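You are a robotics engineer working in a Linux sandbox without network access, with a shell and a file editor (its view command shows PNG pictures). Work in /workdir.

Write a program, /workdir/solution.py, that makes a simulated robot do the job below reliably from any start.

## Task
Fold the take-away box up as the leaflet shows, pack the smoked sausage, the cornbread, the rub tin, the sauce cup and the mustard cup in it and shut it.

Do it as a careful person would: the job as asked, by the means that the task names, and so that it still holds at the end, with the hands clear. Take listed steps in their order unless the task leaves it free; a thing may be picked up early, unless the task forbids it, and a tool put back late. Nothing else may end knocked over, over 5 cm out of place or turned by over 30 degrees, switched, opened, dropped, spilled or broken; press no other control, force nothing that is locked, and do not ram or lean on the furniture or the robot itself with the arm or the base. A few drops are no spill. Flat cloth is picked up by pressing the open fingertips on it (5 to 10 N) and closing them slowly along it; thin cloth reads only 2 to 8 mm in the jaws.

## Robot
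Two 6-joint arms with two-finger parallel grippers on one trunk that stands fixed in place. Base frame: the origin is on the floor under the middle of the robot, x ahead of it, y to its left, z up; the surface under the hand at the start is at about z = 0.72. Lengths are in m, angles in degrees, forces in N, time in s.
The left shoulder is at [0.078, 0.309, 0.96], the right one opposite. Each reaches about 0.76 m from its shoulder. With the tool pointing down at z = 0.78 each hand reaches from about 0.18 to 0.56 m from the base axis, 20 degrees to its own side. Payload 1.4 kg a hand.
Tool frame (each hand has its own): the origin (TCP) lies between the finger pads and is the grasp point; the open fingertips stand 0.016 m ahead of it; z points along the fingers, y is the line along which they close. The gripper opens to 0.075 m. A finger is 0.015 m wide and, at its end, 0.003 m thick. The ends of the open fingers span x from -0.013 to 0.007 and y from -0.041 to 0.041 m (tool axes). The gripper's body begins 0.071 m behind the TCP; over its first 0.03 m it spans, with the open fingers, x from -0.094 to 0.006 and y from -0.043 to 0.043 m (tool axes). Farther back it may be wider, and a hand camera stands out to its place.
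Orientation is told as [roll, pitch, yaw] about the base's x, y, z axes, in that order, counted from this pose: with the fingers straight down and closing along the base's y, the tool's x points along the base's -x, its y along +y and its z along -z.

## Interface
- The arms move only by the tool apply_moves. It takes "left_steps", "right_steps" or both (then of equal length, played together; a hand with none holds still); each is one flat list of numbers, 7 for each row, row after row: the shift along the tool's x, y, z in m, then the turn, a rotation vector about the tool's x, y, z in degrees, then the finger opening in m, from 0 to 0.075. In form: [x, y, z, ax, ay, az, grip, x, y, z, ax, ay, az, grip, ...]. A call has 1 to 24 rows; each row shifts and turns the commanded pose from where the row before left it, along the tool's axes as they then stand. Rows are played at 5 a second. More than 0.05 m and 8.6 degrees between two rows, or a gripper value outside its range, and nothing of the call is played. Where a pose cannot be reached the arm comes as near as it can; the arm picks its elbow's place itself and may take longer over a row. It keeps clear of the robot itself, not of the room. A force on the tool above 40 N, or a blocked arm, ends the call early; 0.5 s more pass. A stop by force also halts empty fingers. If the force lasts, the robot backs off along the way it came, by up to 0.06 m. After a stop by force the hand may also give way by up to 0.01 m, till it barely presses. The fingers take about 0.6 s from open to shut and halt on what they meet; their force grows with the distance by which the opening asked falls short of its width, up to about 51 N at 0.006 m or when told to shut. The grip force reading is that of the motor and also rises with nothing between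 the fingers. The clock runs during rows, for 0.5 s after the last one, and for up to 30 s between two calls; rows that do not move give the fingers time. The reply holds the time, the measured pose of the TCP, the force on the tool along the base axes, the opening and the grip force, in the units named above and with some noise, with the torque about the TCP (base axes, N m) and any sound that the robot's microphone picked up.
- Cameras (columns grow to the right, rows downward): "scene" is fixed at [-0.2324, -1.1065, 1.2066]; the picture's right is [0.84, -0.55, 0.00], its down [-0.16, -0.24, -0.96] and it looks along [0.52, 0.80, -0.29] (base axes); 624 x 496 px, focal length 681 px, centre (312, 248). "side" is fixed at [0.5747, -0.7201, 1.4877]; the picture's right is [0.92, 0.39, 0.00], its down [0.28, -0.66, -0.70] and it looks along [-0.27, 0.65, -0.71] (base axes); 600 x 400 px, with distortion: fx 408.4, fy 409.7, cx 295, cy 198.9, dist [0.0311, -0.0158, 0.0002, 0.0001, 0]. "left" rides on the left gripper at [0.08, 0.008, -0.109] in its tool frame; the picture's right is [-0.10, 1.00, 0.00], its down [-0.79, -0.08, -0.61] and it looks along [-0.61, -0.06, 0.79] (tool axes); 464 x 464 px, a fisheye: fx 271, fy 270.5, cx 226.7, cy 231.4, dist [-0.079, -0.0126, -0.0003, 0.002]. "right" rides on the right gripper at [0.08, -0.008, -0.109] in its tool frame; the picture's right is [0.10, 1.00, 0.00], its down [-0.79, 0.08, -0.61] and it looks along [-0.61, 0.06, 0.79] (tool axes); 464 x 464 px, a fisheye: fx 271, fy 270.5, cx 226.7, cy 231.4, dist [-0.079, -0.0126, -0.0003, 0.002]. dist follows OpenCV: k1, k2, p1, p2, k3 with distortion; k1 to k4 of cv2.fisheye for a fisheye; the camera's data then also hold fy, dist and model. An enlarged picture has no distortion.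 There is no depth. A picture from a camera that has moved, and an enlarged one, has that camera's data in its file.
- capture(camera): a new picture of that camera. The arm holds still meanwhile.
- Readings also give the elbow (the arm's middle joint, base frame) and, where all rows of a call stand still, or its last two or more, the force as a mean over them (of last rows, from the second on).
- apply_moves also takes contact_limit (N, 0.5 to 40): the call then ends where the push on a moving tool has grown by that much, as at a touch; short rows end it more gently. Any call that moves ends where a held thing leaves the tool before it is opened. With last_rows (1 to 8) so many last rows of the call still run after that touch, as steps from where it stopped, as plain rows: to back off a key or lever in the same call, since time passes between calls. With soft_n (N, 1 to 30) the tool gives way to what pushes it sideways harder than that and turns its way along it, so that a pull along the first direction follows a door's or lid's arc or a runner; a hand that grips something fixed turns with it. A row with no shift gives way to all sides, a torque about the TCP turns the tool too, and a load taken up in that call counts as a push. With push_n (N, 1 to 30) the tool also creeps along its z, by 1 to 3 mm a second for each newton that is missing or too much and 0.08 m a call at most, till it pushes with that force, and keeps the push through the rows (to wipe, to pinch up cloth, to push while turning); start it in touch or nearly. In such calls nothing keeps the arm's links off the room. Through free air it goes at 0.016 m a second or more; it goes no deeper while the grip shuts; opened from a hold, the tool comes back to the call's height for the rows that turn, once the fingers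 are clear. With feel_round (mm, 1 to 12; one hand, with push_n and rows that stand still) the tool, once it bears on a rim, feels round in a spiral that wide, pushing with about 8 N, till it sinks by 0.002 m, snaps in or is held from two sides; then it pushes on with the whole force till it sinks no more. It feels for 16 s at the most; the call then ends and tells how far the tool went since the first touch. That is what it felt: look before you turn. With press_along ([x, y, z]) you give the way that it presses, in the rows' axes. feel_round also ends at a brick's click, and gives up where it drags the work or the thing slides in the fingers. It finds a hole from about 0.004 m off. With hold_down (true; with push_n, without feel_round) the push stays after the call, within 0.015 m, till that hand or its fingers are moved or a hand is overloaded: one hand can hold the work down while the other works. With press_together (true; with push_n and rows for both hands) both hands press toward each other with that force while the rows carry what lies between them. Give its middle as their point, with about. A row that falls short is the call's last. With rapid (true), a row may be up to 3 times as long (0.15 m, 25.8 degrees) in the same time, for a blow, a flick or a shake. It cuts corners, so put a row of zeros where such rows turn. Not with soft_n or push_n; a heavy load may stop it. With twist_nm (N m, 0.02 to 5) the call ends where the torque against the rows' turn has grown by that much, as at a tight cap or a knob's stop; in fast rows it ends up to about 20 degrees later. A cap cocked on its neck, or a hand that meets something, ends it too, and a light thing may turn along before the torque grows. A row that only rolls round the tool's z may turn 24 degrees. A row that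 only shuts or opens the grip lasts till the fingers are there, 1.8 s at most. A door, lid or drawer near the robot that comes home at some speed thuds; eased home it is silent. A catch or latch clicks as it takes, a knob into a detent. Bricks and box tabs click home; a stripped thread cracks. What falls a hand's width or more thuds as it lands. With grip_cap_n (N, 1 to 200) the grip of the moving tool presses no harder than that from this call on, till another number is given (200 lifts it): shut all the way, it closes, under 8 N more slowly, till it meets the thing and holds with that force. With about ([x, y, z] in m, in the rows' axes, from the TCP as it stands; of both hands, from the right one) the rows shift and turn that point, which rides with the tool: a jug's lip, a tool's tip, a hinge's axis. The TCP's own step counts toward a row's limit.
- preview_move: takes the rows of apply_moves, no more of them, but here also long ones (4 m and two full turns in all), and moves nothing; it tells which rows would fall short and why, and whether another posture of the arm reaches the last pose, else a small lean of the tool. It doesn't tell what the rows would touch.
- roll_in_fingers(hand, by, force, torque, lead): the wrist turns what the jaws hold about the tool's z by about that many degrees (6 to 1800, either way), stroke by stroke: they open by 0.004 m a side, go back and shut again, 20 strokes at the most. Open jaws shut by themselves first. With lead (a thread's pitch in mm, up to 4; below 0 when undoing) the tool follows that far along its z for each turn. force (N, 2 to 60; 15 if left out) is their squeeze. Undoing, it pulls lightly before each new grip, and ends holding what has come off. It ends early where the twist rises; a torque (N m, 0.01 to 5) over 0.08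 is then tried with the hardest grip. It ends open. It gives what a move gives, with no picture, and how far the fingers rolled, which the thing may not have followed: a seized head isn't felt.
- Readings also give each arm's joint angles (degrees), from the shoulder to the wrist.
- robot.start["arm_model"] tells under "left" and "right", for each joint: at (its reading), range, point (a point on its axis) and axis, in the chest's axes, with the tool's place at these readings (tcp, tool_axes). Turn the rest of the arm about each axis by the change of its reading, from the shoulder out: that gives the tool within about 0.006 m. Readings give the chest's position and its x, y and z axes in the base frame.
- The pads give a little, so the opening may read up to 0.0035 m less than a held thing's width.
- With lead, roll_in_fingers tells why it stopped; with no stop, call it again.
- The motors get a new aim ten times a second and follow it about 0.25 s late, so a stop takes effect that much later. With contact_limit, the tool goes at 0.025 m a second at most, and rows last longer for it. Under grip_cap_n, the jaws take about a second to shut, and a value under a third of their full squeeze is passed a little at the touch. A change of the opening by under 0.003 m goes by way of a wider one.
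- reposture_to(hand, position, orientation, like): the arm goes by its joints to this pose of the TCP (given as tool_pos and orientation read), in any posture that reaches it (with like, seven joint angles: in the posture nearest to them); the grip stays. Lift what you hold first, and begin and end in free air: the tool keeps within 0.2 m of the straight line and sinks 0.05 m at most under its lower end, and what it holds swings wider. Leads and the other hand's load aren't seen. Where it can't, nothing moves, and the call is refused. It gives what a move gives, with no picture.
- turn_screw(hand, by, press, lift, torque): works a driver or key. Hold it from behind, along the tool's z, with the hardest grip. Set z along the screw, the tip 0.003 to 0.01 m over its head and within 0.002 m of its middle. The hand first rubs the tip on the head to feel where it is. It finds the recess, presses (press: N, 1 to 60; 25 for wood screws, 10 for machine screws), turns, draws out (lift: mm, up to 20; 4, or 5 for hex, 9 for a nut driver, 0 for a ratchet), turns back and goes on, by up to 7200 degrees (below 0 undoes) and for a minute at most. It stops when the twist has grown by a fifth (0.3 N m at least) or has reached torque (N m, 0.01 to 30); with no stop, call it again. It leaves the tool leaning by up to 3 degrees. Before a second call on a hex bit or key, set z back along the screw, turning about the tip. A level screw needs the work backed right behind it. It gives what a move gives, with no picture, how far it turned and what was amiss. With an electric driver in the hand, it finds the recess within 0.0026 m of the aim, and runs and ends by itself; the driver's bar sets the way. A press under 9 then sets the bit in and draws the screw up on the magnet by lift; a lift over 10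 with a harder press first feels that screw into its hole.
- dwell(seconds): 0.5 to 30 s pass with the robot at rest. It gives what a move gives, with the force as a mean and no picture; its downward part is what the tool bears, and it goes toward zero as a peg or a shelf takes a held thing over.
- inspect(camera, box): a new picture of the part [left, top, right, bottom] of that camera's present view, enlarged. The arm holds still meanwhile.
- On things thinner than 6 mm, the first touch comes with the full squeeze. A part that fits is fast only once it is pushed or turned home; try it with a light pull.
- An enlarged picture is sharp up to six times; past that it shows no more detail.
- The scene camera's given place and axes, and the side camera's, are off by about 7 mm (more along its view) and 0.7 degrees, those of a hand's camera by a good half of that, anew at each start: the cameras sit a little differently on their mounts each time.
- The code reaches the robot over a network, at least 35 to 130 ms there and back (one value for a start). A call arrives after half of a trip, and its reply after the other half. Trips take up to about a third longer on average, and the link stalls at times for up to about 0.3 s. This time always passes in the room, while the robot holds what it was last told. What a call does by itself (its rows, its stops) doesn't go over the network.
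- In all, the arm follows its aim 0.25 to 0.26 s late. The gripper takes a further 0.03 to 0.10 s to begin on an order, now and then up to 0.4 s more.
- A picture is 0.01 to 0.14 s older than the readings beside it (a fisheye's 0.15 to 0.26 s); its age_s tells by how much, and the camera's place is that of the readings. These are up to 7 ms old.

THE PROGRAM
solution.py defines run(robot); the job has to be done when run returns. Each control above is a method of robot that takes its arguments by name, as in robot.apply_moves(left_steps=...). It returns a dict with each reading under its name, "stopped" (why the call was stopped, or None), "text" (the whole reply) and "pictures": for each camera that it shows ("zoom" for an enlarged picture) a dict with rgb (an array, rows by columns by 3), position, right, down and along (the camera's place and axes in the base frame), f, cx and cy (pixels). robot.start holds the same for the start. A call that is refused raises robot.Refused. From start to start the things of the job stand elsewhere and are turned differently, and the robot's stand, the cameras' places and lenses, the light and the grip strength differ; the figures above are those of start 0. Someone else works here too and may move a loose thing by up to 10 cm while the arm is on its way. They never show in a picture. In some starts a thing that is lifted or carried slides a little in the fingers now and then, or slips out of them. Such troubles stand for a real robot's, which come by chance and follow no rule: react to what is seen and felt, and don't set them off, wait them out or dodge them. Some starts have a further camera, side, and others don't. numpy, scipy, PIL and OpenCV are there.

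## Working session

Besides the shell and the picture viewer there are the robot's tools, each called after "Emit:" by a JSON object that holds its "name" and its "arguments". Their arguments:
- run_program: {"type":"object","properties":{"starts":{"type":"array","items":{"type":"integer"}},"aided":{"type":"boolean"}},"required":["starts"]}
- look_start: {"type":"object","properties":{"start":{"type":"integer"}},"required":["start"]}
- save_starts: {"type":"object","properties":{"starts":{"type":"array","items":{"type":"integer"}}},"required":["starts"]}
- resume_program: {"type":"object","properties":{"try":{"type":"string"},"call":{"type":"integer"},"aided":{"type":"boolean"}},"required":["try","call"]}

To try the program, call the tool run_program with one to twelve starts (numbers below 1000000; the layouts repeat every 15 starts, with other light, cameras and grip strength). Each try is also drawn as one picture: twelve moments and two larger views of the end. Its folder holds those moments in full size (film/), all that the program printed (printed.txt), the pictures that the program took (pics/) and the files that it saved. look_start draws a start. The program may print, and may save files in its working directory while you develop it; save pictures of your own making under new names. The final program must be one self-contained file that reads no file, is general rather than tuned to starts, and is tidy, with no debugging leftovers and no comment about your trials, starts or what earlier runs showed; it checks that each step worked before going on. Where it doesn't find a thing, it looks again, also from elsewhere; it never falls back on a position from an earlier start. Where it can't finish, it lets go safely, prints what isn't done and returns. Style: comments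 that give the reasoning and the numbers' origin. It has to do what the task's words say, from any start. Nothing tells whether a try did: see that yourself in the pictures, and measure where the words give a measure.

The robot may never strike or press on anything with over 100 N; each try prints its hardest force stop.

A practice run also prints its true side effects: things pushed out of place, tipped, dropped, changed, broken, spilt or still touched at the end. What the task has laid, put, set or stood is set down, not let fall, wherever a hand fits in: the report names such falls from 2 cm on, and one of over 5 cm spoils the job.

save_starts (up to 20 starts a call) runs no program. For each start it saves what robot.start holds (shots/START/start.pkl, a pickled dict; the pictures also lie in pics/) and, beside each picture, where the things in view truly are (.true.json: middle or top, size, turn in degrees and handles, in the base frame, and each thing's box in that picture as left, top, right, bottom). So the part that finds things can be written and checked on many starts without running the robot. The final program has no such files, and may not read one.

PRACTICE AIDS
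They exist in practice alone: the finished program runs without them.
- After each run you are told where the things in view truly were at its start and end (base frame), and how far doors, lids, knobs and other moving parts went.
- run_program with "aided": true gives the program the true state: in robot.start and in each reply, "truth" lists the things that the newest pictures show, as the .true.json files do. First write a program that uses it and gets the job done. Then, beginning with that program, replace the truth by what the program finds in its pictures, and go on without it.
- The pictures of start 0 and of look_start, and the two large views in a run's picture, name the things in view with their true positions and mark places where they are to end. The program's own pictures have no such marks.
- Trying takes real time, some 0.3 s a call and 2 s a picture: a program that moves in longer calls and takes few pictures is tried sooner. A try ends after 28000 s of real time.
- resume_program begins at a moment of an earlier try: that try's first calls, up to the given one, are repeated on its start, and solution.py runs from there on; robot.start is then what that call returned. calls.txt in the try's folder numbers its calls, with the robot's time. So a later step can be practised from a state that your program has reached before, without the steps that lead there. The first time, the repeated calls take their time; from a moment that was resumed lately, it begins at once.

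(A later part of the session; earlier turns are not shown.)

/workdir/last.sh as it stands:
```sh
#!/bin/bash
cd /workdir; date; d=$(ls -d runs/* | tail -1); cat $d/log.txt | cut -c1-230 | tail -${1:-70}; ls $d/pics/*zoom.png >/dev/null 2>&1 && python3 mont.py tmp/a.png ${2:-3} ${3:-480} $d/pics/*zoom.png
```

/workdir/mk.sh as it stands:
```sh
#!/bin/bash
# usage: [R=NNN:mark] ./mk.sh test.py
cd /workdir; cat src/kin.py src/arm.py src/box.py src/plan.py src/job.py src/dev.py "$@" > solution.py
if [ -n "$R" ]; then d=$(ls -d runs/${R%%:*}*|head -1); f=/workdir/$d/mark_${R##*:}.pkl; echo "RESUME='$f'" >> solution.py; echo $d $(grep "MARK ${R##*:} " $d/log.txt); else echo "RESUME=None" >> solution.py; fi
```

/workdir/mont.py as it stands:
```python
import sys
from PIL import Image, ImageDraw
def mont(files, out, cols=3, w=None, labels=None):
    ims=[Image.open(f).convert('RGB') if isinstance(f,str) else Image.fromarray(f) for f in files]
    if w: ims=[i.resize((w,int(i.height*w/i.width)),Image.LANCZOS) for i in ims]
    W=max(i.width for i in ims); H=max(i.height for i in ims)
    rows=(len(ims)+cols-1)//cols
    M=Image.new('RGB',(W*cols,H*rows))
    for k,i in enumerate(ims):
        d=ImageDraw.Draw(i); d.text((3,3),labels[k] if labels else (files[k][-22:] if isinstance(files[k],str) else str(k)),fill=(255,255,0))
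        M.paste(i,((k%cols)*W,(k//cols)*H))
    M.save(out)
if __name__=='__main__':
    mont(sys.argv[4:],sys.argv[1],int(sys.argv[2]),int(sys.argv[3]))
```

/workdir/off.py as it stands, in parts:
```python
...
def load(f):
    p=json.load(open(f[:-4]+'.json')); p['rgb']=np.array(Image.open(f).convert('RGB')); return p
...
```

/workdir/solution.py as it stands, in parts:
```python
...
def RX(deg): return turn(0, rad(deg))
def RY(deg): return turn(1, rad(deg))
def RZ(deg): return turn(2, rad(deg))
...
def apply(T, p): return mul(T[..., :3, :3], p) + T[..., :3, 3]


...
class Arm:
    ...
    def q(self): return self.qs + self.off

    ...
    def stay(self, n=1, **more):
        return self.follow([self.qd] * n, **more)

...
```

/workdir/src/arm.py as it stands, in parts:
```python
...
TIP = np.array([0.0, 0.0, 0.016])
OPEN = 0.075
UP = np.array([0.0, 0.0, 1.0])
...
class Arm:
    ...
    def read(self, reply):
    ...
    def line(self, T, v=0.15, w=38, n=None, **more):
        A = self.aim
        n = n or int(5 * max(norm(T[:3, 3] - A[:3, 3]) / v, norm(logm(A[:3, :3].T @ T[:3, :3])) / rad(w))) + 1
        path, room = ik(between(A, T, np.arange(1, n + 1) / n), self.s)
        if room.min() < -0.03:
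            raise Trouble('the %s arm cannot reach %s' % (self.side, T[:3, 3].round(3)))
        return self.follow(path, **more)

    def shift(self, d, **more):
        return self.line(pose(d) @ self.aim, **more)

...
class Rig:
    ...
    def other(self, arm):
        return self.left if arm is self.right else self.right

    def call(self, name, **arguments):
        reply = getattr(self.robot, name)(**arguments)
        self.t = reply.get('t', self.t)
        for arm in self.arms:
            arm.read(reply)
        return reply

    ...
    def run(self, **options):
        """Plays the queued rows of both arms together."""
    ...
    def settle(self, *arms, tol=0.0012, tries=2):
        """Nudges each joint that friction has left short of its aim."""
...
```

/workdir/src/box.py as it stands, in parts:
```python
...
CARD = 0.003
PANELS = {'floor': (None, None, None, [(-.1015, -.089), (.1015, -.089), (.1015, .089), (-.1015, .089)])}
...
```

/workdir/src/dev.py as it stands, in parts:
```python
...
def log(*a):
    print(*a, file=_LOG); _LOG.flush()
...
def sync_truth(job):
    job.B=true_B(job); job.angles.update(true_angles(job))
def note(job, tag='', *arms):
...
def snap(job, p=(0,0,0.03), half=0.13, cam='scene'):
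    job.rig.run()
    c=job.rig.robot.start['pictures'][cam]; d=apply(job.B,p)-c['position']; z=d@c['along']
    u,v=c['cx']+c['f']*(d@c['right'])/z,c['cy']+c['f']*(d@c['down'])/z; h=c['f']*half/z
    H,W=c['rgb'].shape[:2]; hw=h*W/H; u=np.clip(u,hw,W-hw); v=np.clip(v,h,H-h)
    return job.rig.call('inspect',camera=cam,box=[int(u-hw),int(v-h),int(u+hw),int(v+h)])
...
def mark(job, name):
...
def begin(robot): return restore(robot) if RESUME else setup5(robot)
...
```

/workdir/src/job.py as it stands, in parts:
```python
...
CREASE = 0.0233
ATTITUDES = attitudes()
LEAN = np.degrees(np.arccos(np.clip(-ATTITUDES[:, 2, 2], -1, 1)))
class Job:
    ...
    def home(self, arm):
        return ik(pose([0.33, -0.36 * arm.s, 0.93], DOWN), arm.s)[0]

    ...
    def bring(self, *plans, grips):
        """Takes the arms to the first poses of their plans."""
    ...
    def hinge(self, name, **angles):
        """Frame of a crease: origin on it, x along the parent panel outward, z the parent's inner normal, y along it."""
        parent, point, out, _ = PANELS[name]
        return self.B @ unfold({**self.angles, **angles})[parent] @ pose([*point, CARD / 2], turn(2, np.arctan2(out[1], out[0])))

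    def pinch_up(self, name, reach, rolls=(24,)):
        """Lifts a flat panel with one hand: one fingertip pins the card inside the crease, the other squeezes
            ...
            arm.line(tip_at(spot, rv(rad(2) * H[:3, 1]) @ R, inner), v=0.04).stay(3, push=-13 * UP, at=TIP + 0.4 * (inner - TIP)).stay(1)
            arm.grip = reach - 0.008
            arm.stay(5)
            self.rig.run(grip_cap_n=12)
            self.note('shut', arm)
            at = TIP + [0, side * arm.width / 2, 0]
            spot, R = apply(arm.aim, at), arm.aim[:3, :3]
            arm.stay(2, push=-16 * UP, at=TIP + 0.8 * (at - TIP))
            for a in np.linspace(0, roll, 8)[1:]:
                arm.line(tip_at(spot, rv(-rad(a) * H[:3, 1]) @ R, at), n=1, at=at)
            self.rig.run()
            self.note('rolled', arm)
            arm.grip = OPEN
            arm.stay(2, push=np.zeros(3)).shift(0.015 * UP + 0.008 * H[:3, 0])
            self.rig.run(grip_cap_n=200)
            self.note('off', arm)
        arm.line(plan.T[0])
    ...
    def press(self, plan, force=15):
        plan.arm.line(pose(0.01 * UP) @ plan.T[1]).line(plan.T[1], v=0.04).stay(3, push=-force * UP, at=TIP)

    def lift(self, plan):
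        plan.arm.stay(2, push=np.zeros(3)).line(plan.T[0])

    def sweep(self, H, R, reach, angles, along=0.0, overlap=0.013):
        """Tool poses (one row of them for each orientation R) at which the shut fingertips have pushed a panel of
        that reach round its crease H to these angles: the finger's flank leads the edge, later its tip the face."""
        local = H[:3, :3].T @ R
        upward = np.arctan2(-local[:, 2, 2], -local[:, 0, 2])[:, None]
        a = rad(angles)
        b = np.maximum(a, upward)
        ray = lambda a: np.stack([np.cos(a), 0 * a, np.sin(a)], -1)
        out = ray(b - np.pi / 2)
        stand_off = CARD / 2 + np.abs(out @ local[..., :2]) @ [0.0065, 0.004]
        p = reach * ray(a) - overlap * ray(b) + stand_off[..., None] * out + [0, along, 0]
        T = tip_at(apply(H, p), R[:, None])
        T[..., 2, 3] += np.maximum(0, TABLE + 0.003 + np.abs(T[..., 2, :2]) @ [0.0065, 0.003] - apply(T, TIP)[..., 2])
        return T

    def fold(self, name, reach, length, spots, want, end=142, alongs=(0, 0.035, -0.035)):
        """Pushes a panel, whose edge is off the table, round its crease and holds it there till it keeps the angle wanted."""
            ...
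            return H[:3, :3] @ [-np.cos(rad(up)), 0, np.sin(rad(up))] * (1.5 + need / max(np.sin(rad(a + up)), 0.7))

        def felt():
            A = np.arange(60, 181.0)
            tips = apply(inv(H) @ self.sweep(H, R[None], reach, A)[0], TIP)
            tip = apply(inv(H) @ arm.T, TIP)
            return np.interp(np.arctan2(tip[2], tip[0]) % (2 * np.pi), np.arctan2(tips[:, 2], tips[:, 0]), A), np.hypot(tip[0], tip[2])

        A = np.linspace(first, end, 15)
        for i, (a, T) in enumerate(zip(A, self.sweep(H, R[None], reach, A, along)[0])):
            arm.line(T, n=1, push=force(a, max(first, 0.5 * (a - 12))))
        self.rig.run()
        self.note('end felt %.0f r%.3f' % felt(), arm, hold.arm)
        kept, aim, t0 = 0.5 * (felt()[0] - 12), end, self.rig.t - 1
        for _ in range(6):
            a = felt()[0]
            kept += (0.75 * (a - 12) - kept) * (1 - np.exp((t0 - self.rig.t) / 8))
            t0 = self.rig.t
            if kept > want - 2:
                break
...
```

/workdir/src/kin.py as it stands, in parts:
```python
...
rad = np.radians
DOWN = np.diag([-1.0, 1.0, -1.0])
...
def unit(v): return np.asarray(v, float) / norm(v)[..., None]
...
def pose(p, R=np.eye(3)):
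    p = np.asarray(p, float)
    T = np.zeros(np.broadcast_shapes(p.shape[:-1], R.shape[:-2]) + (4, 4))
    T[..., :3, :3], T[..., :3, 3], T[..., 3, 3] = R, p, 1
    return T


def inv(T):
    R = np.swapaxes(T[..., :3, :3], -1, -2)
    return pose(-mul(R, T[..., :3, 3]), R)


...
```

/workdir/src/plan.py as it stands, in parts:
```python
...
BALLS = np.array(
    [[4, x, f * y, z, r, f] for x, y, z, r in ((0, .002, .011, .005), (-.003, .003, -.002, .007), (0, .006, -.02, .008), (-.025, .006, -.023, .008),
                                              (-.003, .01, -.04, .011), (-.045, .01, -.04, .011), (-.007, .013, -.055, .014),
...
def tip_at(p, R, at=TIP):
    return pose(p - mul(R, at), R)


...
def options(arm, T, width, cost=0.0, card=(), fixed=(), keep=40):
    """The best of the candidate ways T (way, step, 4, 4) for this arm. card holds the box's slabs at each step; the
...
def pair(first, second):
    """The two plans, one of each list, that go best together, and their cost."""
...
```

Emit:
{"name": "resume_program", "arguments": {"try": "025_start5", "call": 17, "aided": true}}

```text
start 5: the program ran to its end; ended at 125 s after 43 calls; force stops 0; side effects: none; picture: runs/028_start5/film.png
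truly, at the start (base frame, m): take-away box middle [0.45, -0.016, 0.721], turned -175.0 degrees; smoked sausage middle [0.361, 0.318, 0.739], turned 168.0 degrees; take-away box inside top [0.45, -0.018, 0.723], turned -175.0 degrees; cornbread middle [0.479, 0.293, 0.741], turned 78.0 degrees; rub tin middle [0.501, -0.447, 0.739], turned -97.0 degrees; sauce cup middle [0.332, -0.426, 0.742], turned -97.0 degrees; mustard cup middle [0.416, -0.437, 0.742], turned -97.0 degrees; take-away box right lid wing middle [0.352, -0.255, 0.721], turned to 0.0 degrees (shut 90.0, open 0.0); take-away box lid flap middle [0.478, -0.347, 0.721], turned to 0.0 degrees (shut 90.0, open 0.0); take-away box lid middle [0.469, -0.242, 0.721], turned to 0.0 degrees (shut 90.0, open 0.0); sauce board middle [0.416, -0.437, 0.724], turned -97.0 degrees; take-away box right front ear middle [0.313, 0.087, 0.721], turned to -0.0 degrees (shut 90.0, open 0.0); take-away box right back ear middle [0.332, -0.142, 0.721], turned to 0.0 degrees (shut 90.0, open 0.0); take-away box right side middle [0.322, -0.027, 0.721], turned to 0.0 degrees (shut 90.0, open 0.0); take-away box back wall middle [0.46, -0.132, 0.721], turned to -0.0 degrees (shut 90.0, open 0.0); take-away box left lid wing middle [0.587, -0.235, 0.721], turned to 0.0 degrees (shut 90.0, open 0.0)
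truly, at the end (base frame, m): take-away box middle [0.382, -0.009, 0.721], turned -176.0 degrees; smoked sausage middle [0.361, 0.318, 0.739], turned 168.0 degrees; take-away box inside top [0.382, -0.011, 0.723], turned -176.0 degrees; cornbread middle [0.479, 0.293, 0.741], turned 78.0 degrees; rub tin middle [0.501, -0.447, 0.739], turned -97.0 degrees; sauce cup middle [0.332, -0.427, 0.742], turned -97.0 degrees; mustard cup middle [0.416, -0.437, 0.742], turned -97.0 degrees; take-away box left side middle [0.509, -0.001, 0.725], turned to 8.4 degrees (shut 90.0, open 0.0); take-away box right side middle [0.276, -0.017, 0.748], turned to 80.5 degrees (shut 90.0, open 0.0); take-away box left front ear middle [0.501, 0.114, 0.725], turned to 0.1 degrees (shut 90.0, open 0.0); take-away box back wall middle [0.39, -0.125, 0.722], turned to 0.1 degrees (shut 90.0, open 0.0); take-away box right back ear middle [0.284, -0.131, 0.748], turned to -0.5 degrees (shut 90.0, open 0.0); take-away box left back ear middle [0.517, -0.115, 0.725], turned to 0.1 degrees (shut 90.0, open 0.0); take-away box front wall middle [0.374, 0.106, 0.722], turned to 0.1 degrees (shut 90.0, open 0.0); take-away box right front ear middle [0.268, 0.098, 0.748], turned to -0.5 degrees (shut 90.0, open 0.0); take-away box lid middle [0.397, -0.235, 0.722], turned to -0.1 degrees (shut 90.0, open 0.0)
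truly, parts that move: take-away box right lid wing turns from 90 (shut) to 0 (open) degrees: 0 at the start, 0 to 0 on the way, 0 at the end; take-away box lid flap turns from 90 (shut) to 0 (open) degrees: 0 at the start, 0 to 0 on the way, 0 at the end; take-away box lid turns from 90 (shut) to 0 (open) degrees: 0 at the start, -0.2 to 0 on the way, -0.1 at the end; take-away box right front ear turns from 90 (shut) to 0 (open) degrees: -0 at the start, -7.6 to -0 on the way, -0.5 at the end; take-away box right back ear turns from 90 (shut) to 0 (open) degrees: 0 at the start, -7.6 to 0.1 on the way, -0.5 at the end; take-away box right side turns from 90 (shut) to 0 (open) degrees: 0 at the start, 0 to 138.4 on the way, 80.5 at the end; take-away box back wall turns from 90 (shut) to 0 (open) degrees: -0 at the start, -0 to 0.2 on the way, 0.1 at the end; take-away box left lid wing turns from 90 (shut) to 0 (open) degrees: 0 at the start, 0 to 0 on the way, 0 at the end
```

```bash
cd /workdir; ./last.sh
```

```text
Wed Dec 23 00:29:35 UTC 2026
fold side+ right [0.72 0.45 0.03] [[0.96, -0.15, -0.22], [-0.27, -0.52, -0.81]]
22 ready | r 162,-1,9 e -3,-1,2 F 1,2,1 w0 g39 l 0,-11,0/-53,-63,0 e 8,8,-3 F 0,1,22 w75 g0 |  | dB 0,0 0
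23 end felt 138 r0.034 | r 84,2,28 e 6,1,-3 F 6,1,8 w0 g39 l 1,-11,-0/-52,-63,-0 e 5,7,-3 F -0,-0,19 w75 g0 | side+=136 backE+=-3 frontE+=-3 | dB -4,-1 0
24 kept 67 felt 140 r0.034 | r 83,2,27 e 5,2,-4 F 6,1,7 w0 g39 | side+=138 backE+=-7 frontE+=-7 | dB -4,-1 0
25 kept 79 felt 140 r0.034 | r 83,2,27 e 5,2,-4 F 7,0,7 w0 g39 |  | dB -4,-1 0
27 folded (kept 84) | | side+=81 backE+=-0 frontE+=-0 | dB -4,-1 0
MARK a 27
drag left 0.9535398306334759
35 slid | l 116,-1,32 e 0,-1,0 F -0,-1,-1 w2 g51 |  | dB 80,-8 0 z2 t0
37 B | |  | dB -10,-0 0
MARK b 37
pinch left 0.31000000000000005 31
42 shut | l -95,-30,0/-143,-30,-2 e 0,-1,-1 F 2,-1,16 w48 g8 |  | dB -7,-2 -1
43 rolled | l -91,-31,2/-137,-32,17 e 4,-2,1 F -1,1,18 w48 g8 | side-=20 | dB -7,-2 -1
44 off | l -98,-26,19/-168,-28,45 e -6,3,9 F 1,0,0 w75 g0 | side-=3 | dB -6,-2 -1
48 shut | l -93,-29,0/-144,-30,-2 e 2,1,-1 F -0,0,16 w51 g8 |  | dB -6,-2 -1
49 rolled | l -89,-31,2/-134,-32,22 e 7,-1,1 F 0,0,19 w49 g8 | side-=28 | dB -6,-2 -1
50 off | l -100,-25,19/-167,-27,52 e -7,5,9 F 1,-0,-0 w75 g0 | side-=6 | dB -6,-2 -1
MARK c 51
fold side- left [1.7  1.24 0.04] [[0.09, 0.94, -0.33], [0.22, -0.34, -0.91]]
56 ready | l -171,-35,2 e 4,0,-3 F 5,-3,2 w0 g39 r 78,53,-0/6,33,-1 e 7,-2,-4 F 1,3,18 w75 g0 |  | dB 0,0 0
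57 end felt 180 r0.084 | l -19,-56,2 e 57,-23,-29 F -4,1,5 w0 g39 r 78,51,0/6,33,-1 e 7,-4,-3 F 2,3,17 w75 g0 | side-=8 | dB 1,-1 1
59 folded (kept 89) | |  | dB 1,-1 1
MARK d 60
```

```bash
cd /workdir
python3 - <<'E'
s=open('/workdir/src/job.py').read()
s=s.replace("for a in np.linspace(0, roll, 8)[1:]:","for a in np.linspace(0, roll, 11)[1:]:")
s=s.replace("""        A = np.linspace(first, end, 15)
        for i, (a, T) in enumerate(zip(A, self.sweep(H, R[None], reach, A, along)[0])):
""","""        A = np.linspace(first, end, 15)
        arm.line(self.sweep(H, R[None], reach, [first], along)[0, 0], n=2, push=-2.5 * H[:3, 0])
        for i, (a, T) in enumerate(zip(A, self.sweep(H, R[None], reach, A, along)[0])):
""")
s+='''
    def fold_ear(self, name, end=140, wait=4):
        H, first = self.hinge(name), self.angles[name]
        y = np.sign(PANELS[name][2][1])
        up = np.sign(H[2, 1])
        use = LEAN < 40
        R = ATTITUDES[use]
        local = H[:3, :3].T @ R

        def sweep(local, angles, gap=0.0):
            a = rad(angles)
            ray = lambda a: np.stack([np.cos(a), 0 * a, np.sin(a)], -1)
            out = ray(a - np.pi / 2)
            stand_off = CARD / 2 + gap + np.abs(out @ local[..., :2]) @ [0.0065, 0.004]
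            return H @ tip_at(0.042 * ray(a) + stand_off[..., None] * out + [0, -0.008 * up, 0], local[:, None])

        angles = np.linspace(first, end, 6)
        T = sweep(local, angles)
        ready = sweep(local, [first], 0.012)
        T = np.concatenate([pose(0.06 * UP) @ ready, ready, T], 1)
        card = [self.card(**{name: a}) for a in (first, first, *angles)]
        best = (np.inf,)
        for arm in self.rig.arms:
            strokes = options(arm, T, 0.0, (LEAN[use] / 60) ** 2, card, self.fixed, keep=40)
            holds = self.holds(self.rig.other(arm), [(0, -y * d) for d in (0.03, 0.12, 0.17)], card[0], 8)
            best = min(best, pair(strokes, holds), key=lambda b: b[0])
        cost, stroke, hold = best
        log('ear', name, stroke.arm.side, np.round([cost, stroke.cost, hold.cost], 2), (self.B[:3, :3].T @ stroke.T[0][:3, :3]).T[1:].round(2).tolist())
        self.bring(hold, stroke, grips=[OPEN, 0.0])
        arm, local = stroke.arm, local[stroke.index][None]
        self.press(hold, 10)
        arm.line(stroke.T[1], v=0.1)
        self.rig.settle(arm)
        self.note('ready', arm, hold.arm)
        A = np.linspace(first, end, 13)
        for i, (a, T) in enumerate(zip(A, sweep(local, A)[0])):
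            arm.line(T, n=1, push=H[:3, :3] @ [-np.sin(rad(a)), 0, np.cos(rad(a))] * (0.5 + a / 80))
            if i % 4 == 0 and i:
                self.rig.run(); self.note('a%.0f' % a, arm)
        self.rig.call('dwell', seconds=wait); self.note('dwell', arm)
        for T in sweep(local, np.linspace(end, 55, 5)[1:])[0]:
            arm.line(T, n=1, push=np.zeros(3))
        arm.shift(0.06 * UP)
        self.rig.run()
        self.lift(hold)
        self.rig.run()
        self.note('folded')
'''
open('/workdir/src/job.py','w').write(s)
E
cat > t11.py <<'E'
def main(robot):
    job,rig,L,R=begin(robot)
    for _ in range(2):
        job.pinch_up('side-',0.053,(42,)); sync_truth(job)
        if job.angles['side-']>13: break
    mark(job,'c')
    job.fold('side-',.053,.171,[(d,y) for d in (0,.035) for y in (-.045,0,.045)],90,end=145); snap(job); sync_truth(job); mark(job,'d')
    for n in ('front ear+','front ear-','back ear+','back ear-'):
        job.fold_ear(n); snap(job); sync_truth(job); mark(job,n.replace(' ',''))
E
R=028:b ./mk.sh t11.py
```

```text
runs/028_start5 MARK b 37
```

Emit:
{"name": "resume_program", "arguments": {"try": "028_start5", "call": 37, "aided": true}}

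```text
start 5: the program ran to its end; ended at 203 s after 66 calls; force stops 0; side effects: none; picture: runs/029_start5/film.png
truly, at the start (base frame, m): take-away box middle [0.45, -0.016, 0.721], turned -175.0 degrees; smoked sausage middle [0.361, 0.318, 0.739], turned 168.0 degrees; take-away box inside top [0.45, -0.018, 0.723], turned -175.0 degrees; cornbread middle [0.479, 0.293, 0.741], turned 78.0 degrees; rub tin middle [0.501, -0.447, 0.739], turned -97.0 degrees; sauce cup middle [0.332, -0.426, 0.742], turned -97.0 degrees; mustard cup middle [0.416, -0.437, 0.742], turned -97.0 degrees; take-away box right lid wing middle [0.352, -0.255, 0.721], turned to 0.0 degrees (shut 90.0, open 0.0); take-away box lid flap middle [0.478, -0.347, 0.721], turned to 0.0 degrees (shut 90.0, open 0.0); take-away box lid middle [0.469, -0.242, 0.721], turned to 0.0 degrees (shut 90.0, open 0.0); sauce board middle [0.416, -0.437, 0.724], turned -97.0 degrees; take-away box right front ear middle [0.313, 0.087, 0.721], turned to -0.0 degrees (shut 90.0, open 0.0); take-away box right back ear middle [0.332, -0.142, 0.721], turned to 0.0 degrees (shut 90.0, open 0.0); take-away box right side middle [0.322, -0.027, 0.721], turned to 0.0 degrees (shut 90.0, open 0.0); take-away box back wall middle [0.46, -0.132, 0.721], turned to -0.0 degrees (shut 90.0, open 0.0); take-away box left lid wing middle [0.587, -0.235, 0.721], turned to 0.0 degrees (shut 90.0, open 0.0)
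truly, at the end (base frame, m): take-away box middle [0.372, -0.013, 0.722], turned -176.0 degrees; smoked sausage middle [0.361, 0.318, 0.739], turned 168.0 degrees; take-away box inside top [0.372, -0.015, 0.723], turned -176.0 degrees; cornbread middle [0.479, 0.293, 0.741], turned 78.0 degrees; rub tin middle [0.501, -0.447, 0.739], turned -97.0 degrees; sauce cup middle [0.332, -0.427, 0.742], turned -97.0 degrees; mustard cup middle [0.416, -0.437, 0.742], turned -97.0 degrees; take-away box left back ear middle [0.486, -0.121, 0.748], turned to 0.7 degrees (shut 90.0, open 0.0); take-away box inner wall middle [0.361, 0.162, 0.722], turned to 1.1 degrees (shut 90.0, open 0.0); take-away box wall top middle [0.363, 0.132, 0.722], turned to 0.8 degrees (shut 90.0, open 0.0); take-away box front wall middle [0.365, 0.102, 0.722], turned to 0.1 degrees (shut 90.0, open 0.0); take-away box left front ear middle [0.471, 0.108, 0.748], turned to 0.9 degrees (shut 90.0, open 0.0); take-away box back wall middle [0.38, -0.129, 0.722], turned to -0.4 degrees (shut 90.0, open 0.0); take-away box left side middle [0.479, -0.006, 0.748], turned to 78.9 degrees (shut 90.0, open 0.0); take-away box right front ear middle [0.252, 0.095, 0.745], turned to -1.3 degrees (shut 90.0, open 0.0); take-away box left lid wing middle [0.504, -0.235, 0.722], turned to 0.2 degrees (shut 90.0, open 0.0)
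truly, parts that move: take-away box right lid wing turns from 90 (shut) to 0 (open) degrees: 0 at the start, 0 to 0.1 on the way, 0.1 at the end; take-away box lid flap turns from 90 (shut) to 0 (open) degrees: 0 at the start, 0 to 0 on the way, 0 at the end; take-away box lid turns from 90 (shut) to 0 (open) degrees: 0 at the start, -0.1 to 0.2 on the way, 0 at the end; take-away box right front ear turns from 90 (shut) to 0 (open) degrees: -0 at the start, -7.6 to -0 on the way, -1.3 at the end; take-away box right back ear turns from 90 (shut) to 0 (open) degrees: 0 at the start, -7.6 to 0.1 on the way, -1.2 at the end; take-away box right side turns from 90 (shut) to 0 (open) degrees: 0 at the start, 0 to 138.4 on the way, 64.8 at the end; take-away box back wall turns from 90 (shut) to 0 (open) degrees: -0 at the start, -2.4 to 0.4 on the way, -0.4 at the end; take-away box left lid wing turns from 90 (shut) to 0 (open) degrees: 0 at the start, 0 to 0.2 on the way, 0.2 at the end
```

```bash
cd /workdir; ./last.sh
```

```text
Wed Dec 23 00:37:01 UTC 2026
pinch left 0.31000000000000005 31
42 shut | l -95,-30,0/-144,-31,-2 e -0,-1,-1 F -0,0,16 w49 g8 |  | dB -7,-2 -1
43 rolled | l -86,-33,3/-123,-34,34 e 9,-4,2 F 2,-0,18 w49 g7 | side-=42 | dB -7,-2 -1
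44 off | l -98,-29,13/-154,-30,62 e -4,1,6 F -0,0,-2 w75 g0 | side-=14 | dB -7,-2 -1
MARK c 45
fold side- left [1.51 1.13 0.04] [[1.0, -0.07, 0.0], [-0.04, -0.59, -0.81]]
50 ready | l -165,1,4 e 4,1,-3 F 5,-3,0 w0 g40 r 79,51,0/7,32,-1 e 8,-4,-3 F 2,2,19 w75 g0 |  | dB 0,0 0
51 end felt 153 r0.039 | l -70,-2,24 e 3,-2,-5 F -7,1,6 w0 g39 r 79,51,-0/7,31,-1 e 8,-4,-3 F 2,2,19 w75 g0 | side-=136 frontE-=-3 backE-=-3 | dB 0,0 0
52 kept 75 felt 154 r0.038 | l -70,-2,24 e 2,-2,-6 F -7,2,6 w0 g39 |  | dB 0,0 0
54 folded (kept 89) | | side-=79 frontE-=-1 backE-=-1 | dB 0,0 0
MARK d 55
ear front ear+ left [2.16 1.93 0.  ] [[0.14, -0.98, 0.15], [0.59, -0.04, -0.81]]
60 ready | l 122,-127,16 e -1,0,-2 F 0,0,1 w0 g39 r 41,186,-1/-31,167,-3 e 5,7,-5 F 1,1,15 w75 g0 | frontE+=-4 side+=64 | dB 0,0 0
61 a46 | l 70,-114,25 e -9,5,-0 F 2,-1,1 w0 g39 | frontE+=-1 | dB 0,0 0
62 a93 | l 61,-79,29 e -2,11,1 F 3,-2,1 w0 g40 |  | dB 0,0 0
63 a140 | l 76,-52,27 e 4,6,1 F 3,-1,1 w0 g39 |  | dB 0,0 0
64 dwell | l 77,-51,27 e 5,7,1 F 1,-2,2 w0 g39 |  | dB 0,0 0
66 folded | |  | dB 0,0 0
MARK frontear+ 67
ear front ear- left [1.32 1.16 0.  ] [[-0.07, -1.0, -0.0], [-0.59, 0.04, -0.81]]
72 ready | l -129,-127,21 e -5,0,4 F 1,-1,3 w0 g40 r 41,187,-1/-31,168,-3 e 5,7,-5 F 2,1,14 w75 g0 | frontE-=4 side-=81 | dB 0,0 0
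73 a46 | l -90,-119,32 e -8,1,6 F -3,-1,-0 w0 g39 | frontE-=7 front=-2 side-=113 | dB 1,-0 0
74 a93 | l -79,-92,41 e -14,-2,12 F -0,-5,3 w0 g39 | frontE-=2 side-=120 front=-0 top=1 inner=1 | dB 1,1 0
75 a140 | l -91,-60,44 e -17,-0,17 F 0,-3,2 w0 g39 | side-=110 | dB 1,1 0
76 dwell | l -92,-58,44 e -17,1,17 F 1,-3,2 w0 g40 |  | dB 1,1 0
78 folded | | frontE-=1 side-=79 | dB 2,-0 1
MARK frontear- 79
ear back ear+ right [0.64 0.51 0.03] [[-0.63, -0.65, -0.42], [0.59, -0.05, -0.81]]
84 ready | r 120,128,11 e -2,-1,-1 F -2,-0,2 w0 g40 l 15,-133,2/-3,-205,-0 e 4,2,-2 F -1,-1,17 w75 g0 | backE+=-7 side+=58 | dB 1,1 -1
85 a46 | r 74,117,31 e -10,-3,1 F 2,1,0 w0 g39 | backE+=-1 side+=65 | dB 1,1 -1
86 a93 | r 64,85,39 e -5,-7,2 F 2,1,1 w0 g40 |  | dB 1,1 -1
87 a140 | r 86,56,36 e 7,-2,3 F -0,-0,0 w0 g39 |  | dB 1,1 -1
88 dwell | r 86,55,35 e 7,-4,2 F 0,0,1 w0 g40 |  | dB 1,1 -1
90 folded | |  | dB 1,1 -1
MARK backear+ 91
ear back ear- right [1.45 1.26 0.03] [[0.14, -0.98, -0.15], [-0.59, 0.04, -0.81]]
96 ready | r -142,126,30 e -17,-1,13 F -3,1,7 w0 g40 l 15,-134,2/-5,-206,-0 e 6,-0,-2 F -0,-1,15 w75 g0 | backE-=-5 side-=57 | dB 1,-0 0
97 a46 | r -99,125,41 e -18,5,15 F -2,2,4 w0 g39 | backE-=11 side-=97 | dB 1,-0 0
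98 a93 | r -85,99,46 e -20,8,17 F -0,4,3 w0 g39 | backE-=8 back=-2 side-=115 | dB 1,-0 0 z1 t1
99 a140 | r -96,85,48 e -22,27,21 F 2,8,6 w0 g39 | backE-=2 side-=103 back=0 | dB 1,-0 0
100 dwell | r -96,85,48 e -22,27,21 F 2,8,6 w0 g39 |  | dB 1,-0 0
102 folded | | side-=79 | dB 3,-0 0
MARK backear- 103
```

```bash
cd /workdir
python3 - <<'E'
s=open('/workdir/src/job.py').read()
s=s[:s.index('    def fold_ear')]+'''    def fold_ear(self, name, end=143, wait=5):
        """Grips an ear from above and twists it round its crease; a push would tip the side wall in instead."""
        side = PANELS[name][0]
        upright = {side: np.clip(self.angles[side] + 4, 70, 86)}
        H, first = self.hinge(name, **upright), self.angles[name]
        y = np.sign(PANELS[name][2][1])
        up = np.sign(H[2, 1])
        leans = np.array([0, 12, -12, 24, -24])
        R = np.concatenate([RZ(leans) @ RX(90 * up) @ RZ(flip) for flip in (0, 180)])
        G = tip_at(np.array([0.036, 0.006 * up, 0]), R)[:, None]
        angles = np.linspace(first + 25, end, 6)
        T = H @ pose([0, 0, 0], RY(-angles)) @ G
        ready = pose(apply(H @ pose([0, 0, 0], RY(-first - 8)), [0.036, 0, 0]) - apply(H @ pose([0, 0, 0], RY(-angles[0])), [0.036, 0, 0])) @ T[:, :1]
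        T = np.concatenate([pose(0.05 * UP) @ ready, ready, T], 1)
        card = [self.card([name])] * 8
        best = (np.inf,)
        for arm in self.rig.arms:
            twists = options(arm, T, 0.003, np.tile((leans / 40) ** 2, 2), card, self.fixed)
            holds = self.holds(self.rig.other(arm), [(0, -y * d) for d in (0.03, 0.12, 0.17)], card[0], 8)
            best = min(best, pair(twists, holds), key=lambda b: b[0])
        cost, twist, hold = best
        log('ear', name, twist.arm.side, np.round([cost, twist.cost, hold.cost], 2), twist.index, np.degrees(twist.q[[0, -1], 5]).round())
        self.bring(hold, twist, grips=[OPEN, 0.04])
        arm = twist.arm
        at = lambda a: H @ pose([0, 0, 0], RY(-a)) @ G[twist.index, 0]
        self.press(hold, 10)
        arm.line(twist.T[1], v=0.1)
        self.rig.settle(arm)
        self.note('ready', arm, hold.arm)
        arm.line(twist.T[2], n=3, grip=0.0).stay(1)
        for i, a in enumerate(np.linspace(angles[0], end, 17)[1:]):
            arm.line(at(a), n=1)
            if i % 8 == 7:
                self.rig.run(); self.note('a%.0f' % a, arm)
        self.rig.call('dwell', seconds=wait - 1.5); self.note('dwell', arm)
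        for a in np.linspace(end, 80, 9)[1:]:
            arm.line(at(a), n=1)
        arm.stay(1, grip=0.025).shift(0.05 * UP)
        self.rig.run()
        self.lift(hold)
        self.rig.run()
        self.note('folded')
'''
open('/workdir/src/job.py','w').write(s)
s=open('/workdir/src/plan.py').read()
s=s.replace("((0, .002, .011, .005), (-.003, .003, -.002, .007), (0, .006, -.02, .008), (-.025, .006, -.023, .008),","((0, .002, .011, .005), (-.002, .003, .001, .007), (0, .005, -.01, .007), (-.014, .005, -.011, .007),\n                                              (0, .006, -.023, .008), (-.025, .006, -.023, .008),")
open('/workdir/src/plan.py','w').write(s)
E
cat > t11.py <<'E'
def main(robot):
    job,rig,L,R=begin(robot)
    for n in ('front ear+','front ear-','back ear+','back ear-'):
        job.fold_ear(n); snap(job); sync_truth(job); mark(job,n.replace(' ',''))
E
cat > offl.py <<'E'
# offline dry run: fake robot that follows commands exactly; usage: python3 offl.py (after mk.sh with R=)
import sys,os,pickle,numpy as np
os.chdir('/tmp'); src=open('/workdir/solution.py').read(); g={}; exec(src,g)
class Fake:
    class Refused(Exception): pass
    def __init__(s): s.start=pickle.load(open(g['RESUME'],'rb'))[3]; s.start.pop('truth',None); s.t=0
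    def __getattr__(s,n):
        def f(**a):
            s.t+=a.get('seconds',0)+max([len(v)/35+.5 for k,v in a.items() if 'steps' in k],default=0)
            for arm in g['_job'].rig.arms: arm.qs=arm.qd-arm.off; arm.width=arm.grip
            return {'stopped':None,'text':'','t':s.t}
        return f
r0=g['restore']
def restore(robot):
    o=r0(robot); g['_job']=o[0]; return o
g['restore']=restore; g['mark']=lambda *a:None; g['Job'].note=lambda *a:None; g['log']=print
import time; t=time.time(); f=Fake(); g['main'](f); print('cpu %.1f sim %.0f'%(time.time()-t,f.t))
E
R=029:d ./mk.sh t11.py; python3 offl.py
```

```text
runs/029_start5 MARK d 55
ear front ear+ left [0.56 0.09 0.  ] 7 [98.  2.]
ear front ear- left [0.27 0.09 0.  ] 1 [-38.  87.]
ear back ear+ right [0.17 0.02 0.  ] 5 [ 89. -10.]
ear back ear- right [0.28 0.09 0.  ] 2 [-48.  77.]
cpu 0.7 sim 78
```

Emit:
{"name": "resume_program", "arguments": {"try": "029_start5", "call": 55, "aided": true}}

```text
start 5: the program ran to its end; ended at 207 s after 43 calls; force stops 0; side effects: none; picture: runs/030_start5/film.png
truly, at the start (base frame, m): take-away box middle [0.45, -0.016, 0.721], turned -175.0 degrees; smoked sausage middle [0.361, 0.318, 0.739], turned 168.0 degrees; take-away box inside top [0.45, -0.018, 0.723], turned -175.0 degrees; cornbread middle [0.479, 0.293, 0.741], turned 78.0 degrees; rub tin middle [0.501, -0.447, 0.739], turned -97.0 degrees; sauce cup middle [0.332, -0.426, 0.742], turned -97.0 degrees; mustard cup middle [0.416, -0.437, 0.742], turned -97.0 degrees; take-away box right lid wing middle [0.352, -0.255, 0.721], turned to 0.0 degrees (shut 90.0, open 0.0); take-away box lid flap middle [0.478, -0.347, 0.721], turned to 0.0 degrees (shut 90.0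, open 0.0); take-away box lid middle [0.469, -0.242, 0.721], turned to 0.0 degrees (shut 90.0, open 0.0); sauce board middle [0.416, -0.437, 0.724], turned -97.0 degrees; take-away box right front ear middle [0.313, 0.087, 0.721], turned to -0.0 degrees (shut 90.0, open 0.0); take-away box right back ear middle [0.332, -0.142, 0.721], turned to 0.0 degrees (shut 90.0, open 0.0); take-away box right side middle [0.322, -0.027, 0.721], turned to 0.0 degrees (shut 90.0, open 0.0); take-away box back wall middle [0.46, -0.132, 0.721], turned to -0.0 degrees (shut 90.0, open 0.0); take-away box left lid wing middle [0.587, -0.235, 0.721], turned to 0.0 degrees (shut 90.0, open 0.0)
truly, at the end (base frame, m): take-away box middle [0.386, -0.019, 0.722], turned -176.0 degrees; smoked sausage middle [0.361, 0.318, 0.739], turned 168.0 degrees; take-away box inside top [0.387, -0.02, 0.723], turned -176.0 degrees; cornbread middle [0.479, 0.293, 0.741], turned 78.0 degrees; rub tin middle [0.501, -0.447, 0.739], turned -96.0 degrees; sauce cup middle [0.332, -0.429, 0.742], turned -96.0 degrees; mustard cup middle [0.416, -0.438, 0.742], turned -96.0 degrees; take-away box left back ear middle [0.47, -0.103, 0.753], turned to 81.9 degrees (shut 90.0, open 0.0); take-away box inner wall middle [0.375, 0.156, 0.722], turned to 0.0 degrees (shut 90.0, open 0.0); take-away box wall top middle [0.377, 0.127, 0.722], turned to 0.3 degrees (shut 90.0, open 0.0); take-away box front wall middle [0.379, 0.097, 0.722], turned to -0.0 degrees (shut 90.0, open 0.0); take-away box left front ear middle [0.458, 0.076, 0.753], turned to 81.7 degrees (shut 90.0, open 0.0); take-away box left side middle [0.493, -0.012, 0.748], turned to 79.3 degrees (shut 90.0, open 0.0); take-away box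 back wall middle [0.394, -0.134, 0.722], turned to 0.0 degrees (shut 90.0, open 0.0); take-away box right front ear middle [0.304, 0.066, 0.752], turned to 81.1 degrees (shut 90.0, open 0.0); take-away box right back ear middle [0.316, -0.113, 0.752], turned to 81.8 degrees (shut 90.0, open 0.0)
truly, parts that move: take-away box right lid wing turns from 90 (shut) to 0 (open) degrees: 0 at the start, 0 to 0.1 on the way, 0.1 at the end; take-away box lid flap turns from 90 (shut) to 0 (open) degrees: 0 at the start, 0 to 0 on the way, 0 at the end; take-away box lid turns from 90 (shut) to 0 (open) degrees: 0 at the start, -0.1 to 0.7 on the way, -0 at the end; take-away box right front ear turns from 90 (shut) to 0 (open) degrees: -0 at the start, -0.5 to 141.6 on the way, 81.1 at the end; take-away box right back ear turns from 90 (shut) to 0 (open) degrees: 0 at the start, -0.5 to 143.1 on the way, 81.8 at the end; take-away box right side turns from 90 (shut) to 0 (open) degrees: 0 at the start, 0 to 85.2 on the way, 81.4 at the end; take-away box back wall turns from 90 (shut) to 0 (open) degrees: -0 at the start, -0.9 to 0.7 on the way, 0 at the end; take-away box left lid wing turns from 90 (shut) to 0 (open) degrees: 0 at the start, 0 to 0.1 on the way, 0.1 at the end
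```

```bash
cd /workdir; ./last.sh 70 2 600
```

```text
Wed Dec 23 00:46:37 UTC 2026
ear front ear+ left [0.56 0.09 0.  ] 7 [98.  2.]
60 ready | l 89,-118,37/126,-134,33 e 0,-1,-0 F 2,-1,-0 w40 g0 r 23,199,-2/-13,134,-2 e 3,2,-5 F -1,-0,14 w75 g0 | frontE+=6 side+=77 | dB -5,5 -1
61 a84 | l 78,-93,38 e 3,1,0 F 2,-2,-1 w2 g51 | frontE+=82 side+=84 | dB -5,5 -1
62 a143 | l 93,-54,38 e 4,7,1 F 2,1,-1 w2 g51 | frontE+=141 side+=83 | dB -5,5 -1
63 dwell | l 93,-54,37 e 4,7,0 F 2,1,1 w2 g50 |  | dB -5,5 -1
65 folded | | frontE+=81 side+=81 | dB -5,5 -1
MARK frontear+ 66
ear front ear- left [0.27 0.09 0.  ] 1 [-39.  86.]
71 ready | l -79,-112,36/-116,-128,31 e 4,1,-1 F 4,-2,1 w40 g0 r 22,206,-2/-14,141,-3 e 4,4,-5 F -1,-0,13 w75 g0 |  | dB 0,0 0
72 a83 | l -68,-92,41 e 1,-2,2 F 4,-2,0 w2 g51 | frontE-=81 side-=81 | dB -2,0 0 z2 t1
73 a143 | l -79,-64,38 e 3,-8,1 F 4,-3,-0 w2 g51 | frontE-=141 | dB -2,-1 0 z1 t1
74 dwell | l -79,-65,38 e 4,-8,0 F 4,-3,-0 w2 g51 | frontE-=143 | dB -2,0 0 z1 t1
76 folded | | frontE-=82 side-=79 | dB -2,0 0
MARK frontear- 77
ear back ear+ right [0.16 0.   0.  ] 5 [ 89. -11.]
82 ready | r 118,130,34/82,113,37 e 1,0,-0 F 1,1,-2 w40 g0 l 2,-133,-0/3,-208,-2 e 2,-0,-4 F 0,-1,11 w75 g0 | backE+=3 | dB 0,0 0
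83 a84 | r 73,89,38 e 6,-1,-0 F 2,0,0 w2 g50 | backE+=84 side+=85 | dB 2,-0 0
84 a143 | r 87,52,37 e 6,-4,1 F 0,-3,1 w2 g51 | backE+=142 | dB 1,1 0
85 dwell | r 88,53,37 e 6,-3,0 F 0,-4,3 w2 g51 | backE+=143 | dB 1,1 0
87 folded | | backE+=82 side+=81 | dB 1,1 0
MARK backear+ 88
ear back ear- right [0.28 0.09 0.  ] 2 [-48.  77.]
92 ready | r -120,130,33/-83,114,38 e -0,0,0 F 1,-0,0 w40 g0 l 5,-129,-0/6,-204,-2 e 6,3,-4 F -0,-1,11 w75 g0 |  | dB 0,0 0
93 a83 | r -65,90,38 e 2,-0,-1 F 3,1,-1 w2 g51 | backE-=82 side-=82 | dB -2,1 1
94 a143 | r -78,56,36 e 3,-1,-1 F 4,1,-2 w2 g51 | backE-=142 | dB -2,1 1
95 dwell | r -78,55,36 e 3,-2,-1 F 1,1,-2 w2 g51 |  | dB -2,1 1
97 folded | | backE-=82 side-=79 | dB -2,1 1
MARK backear- 98
```

View /workdir/tmp/a.png

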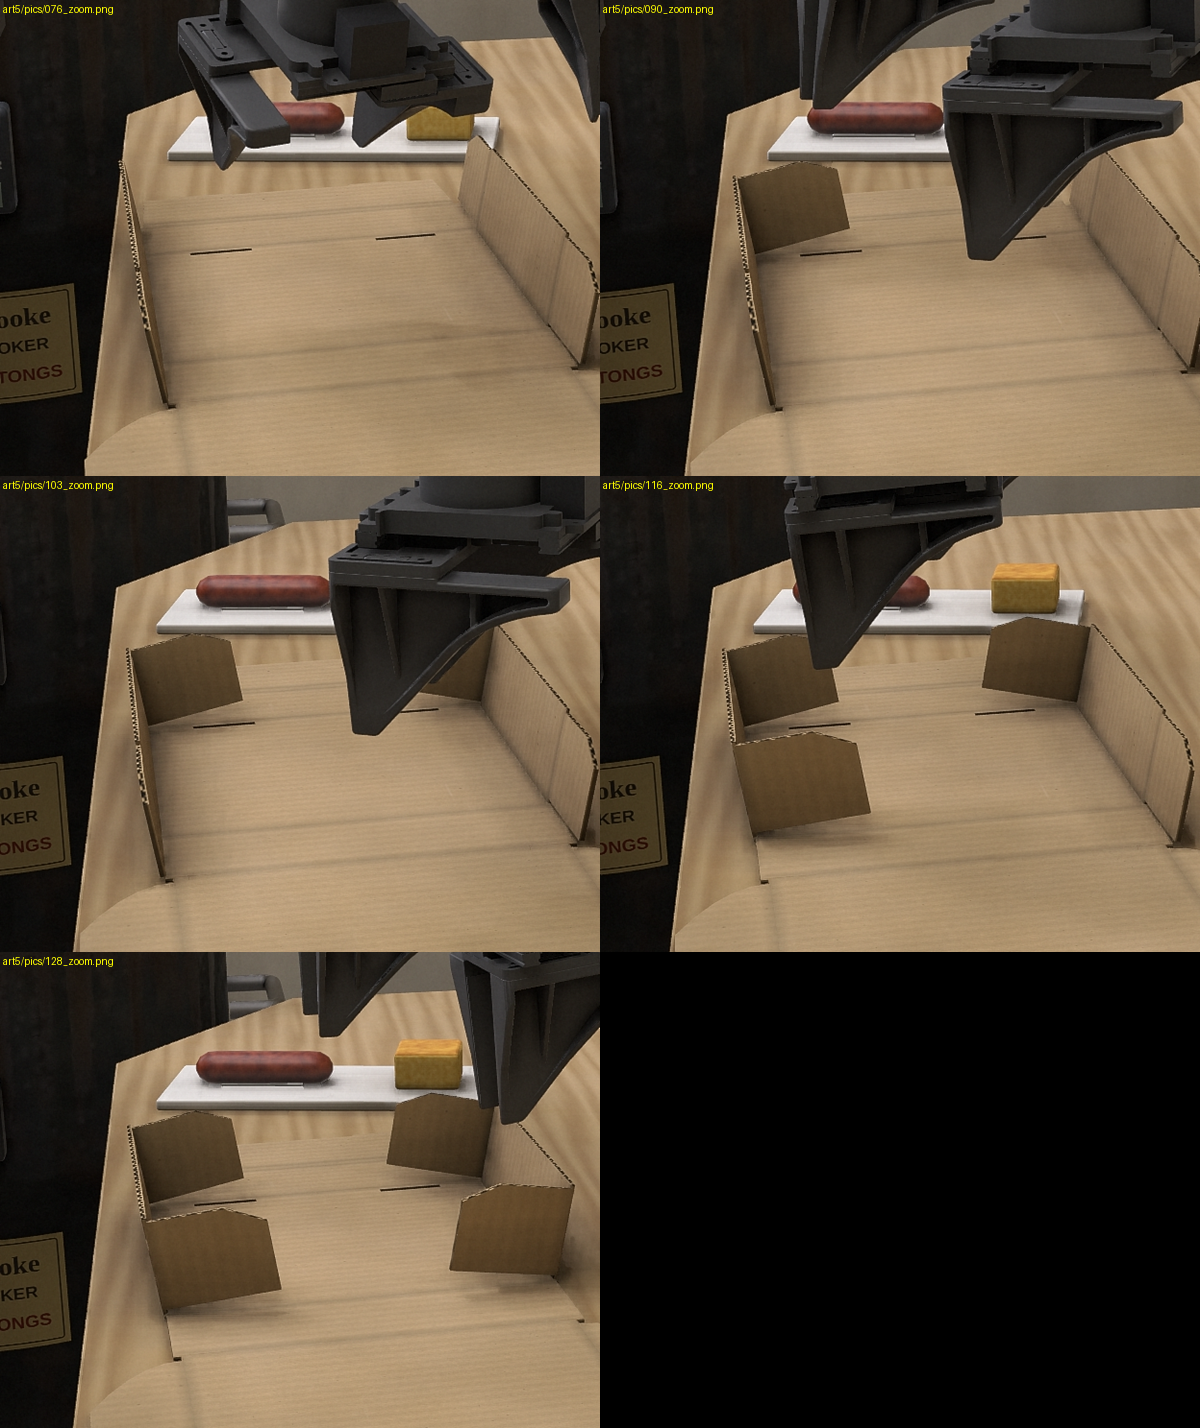

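```bash
cd /workdir
cat >> src/job.py <<'E'

    def roll_front(self):
        """One stroke of one fingertip curls the front wall up and the inner wall over; the other finger then backs the
        front wall while the jaws squeeze the inner wall home."""
        chain = ('front', 'top', 'inner')
        first = np.array([self.angles[n] for n in chain])
        knots = np.array([first, np.maximum(first, [25, 14, 20]), [55, 25, 28], [80, 33, 33], [90, 45, 45], [90, 60, 60], [90, 75, 75], [90, 90, 90]])
        states = np.array([np.interp(np.arange(0, 7.01, 1 / 3), np.arange(8), k) for k in knots.T]).T
        leans = np.array([0, 12, -12, 24, -24, 36, -36])
        R = np.concatenate([self.B[:3, :3] @ RY(leans) @ RZ(flip) @ DOWN for flip in (0, 180)])
        ahead = self.B[:3, 1]
        T, widths, forces = [], [], []
        for state in states:
            angles = dict(zip(chain, state))
            lead = self.sweep(self.hinge('inner', **angles), R, 0.0507, [state[2]], thick=0.0015)[:, 0]
            tip = apply(lead[0], TIP)
            backed = apply(inv(self.B), tip)[1] - 0.0015 + 0.0905
            widths.append(np.interp(state.sum(), [70, 135], [0, 0.05]) if state.sum() < 190 else backed)
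            T.append(pose(-ahead * (widths[-1] / 2 + 0.0015)) @ lead)
            # The force at the tip that best balances the three creases' moments.
            hinges = [self.hinge(n, **angles) for n in chain]
            levers = np.array([np.cross(tip - H[:3, 3], H[:3, 1]) for H in hinges])
            moments = CREASE * 0.2 * (state - np.maximum(first, 0.5 * (state - 12)))
            forces.append(np.linalg.solve(levers.T @ levers + 2e-4 * np.eye(3), levers.T @ moments))
        T = np.stack(T, 1)
        ready = pose(-0.008 * ahead) @ T[:, :1]
        keys = np.arange(0, len(states), 3)
        ways = np.concatenate([pose(0.07 * UP) @ ready, ready, T[:, keys]], 1)
        card = [self.card(chain)] * 10
        best = (np.inf,)
        for arm in self.rig.arms:
            strokes = options(arm, ways, np.r_[0, 0, np.array(widths)[keys]], np.tile((leans / 40) ** 2, 2), card, self.fixed)
            holds = self.holds(self.rig.other(arm), [(x, y) for x in (0, 0.03, -0.03) for y in (0.02, 0.04)], card[0], 10)
            best = min(best, pair(strokes, holds), key=lambda b: b[0])
        cost, stroke, hold = best
        log('front', stroke.arm.side, np.round([cost, stroke.cost, hold.cost], 2), stroke.index)
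        self.bring(hold, stroke, grips=[OPEN, 0.0])
        arm, T = stroke.arm, T[stroke.index]
        self.press(hold)
        arm.line(pose(0.012 * UP) @ stroke.T[1]).line(stroke.T[1], v=0.04)
        self.rig.settle(arm)
        self.note('ready', arm, hold.arm)
        arm.line(T[0], n=2, push=2.5 * ahead)
        for i in range(1, len(T)):
            extra = 1.5 * unit(forces[i]) + ahead * np.interp(states[i].sum(), [60, 120, 180, 240], [2, 0, 0, 2])
            arm.line(T[i], n=1, grip=widths[i], push=forces[i] + extra)
            if i % 3 == 0:
                self.rig.run(); self.note('%s %s' % (states[i].round(), (self.B[:3, :3].T @ arm.push).round(1)), arm)
                if i >= 12: snap(self, (0, -.07, .04), .09)
        arm.stay(1, grip=0.006).stay(2)
        self.rig.run(); self.note('squeezed', arm)
        arm.stay(2, push=np.zeros(3), grip=0.035).shift(0.07 * UP)
        self.rig.run()
        self.lift(hold)
        self.rig.run()
        self.note('rolled')
E
python3 - <<'E'
s=open('/workdir/src/job.py').read()
s=s.replace("along=0.0, overlap=0.013):","along=0.0, overlap=0.013, thick=0.004):").replace("""        stand_off = CARD / 2 + np.abs(out @ local[..., :2]) @ [0.0065, 0.004]
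        p = reach""","""        stand_off = CARD / 2 + np.abs(out @ local[..., :2]) @ [0.0065, thick]
        p = reach""")
open('/workdir/src/job.py','w').write(s)
E
cat > t11.py <<'E'
def main(robot):
    job,rig,L,R=begin(robot)
    for _ in range(2):
        job.pinch_up('inner',0.0507,(36,)); sync_truth(job)
        if job.angles['inner']+job.angles['top']>10: break
    mark(job,'e')
    job.roll_front(); snap(job); sync_truth(job); mark(job,'f')
E
R=030:backear- ./mk.sh t11.py; python3 offl.py
```

```text
runs/030_start5 MARK backear- 98
pinch left 0.7794328239754831 3
pinch left 0.7794328239754831 3
front left [1.56 0.36 0.14] 10
cpu 0.4 sim 42
```

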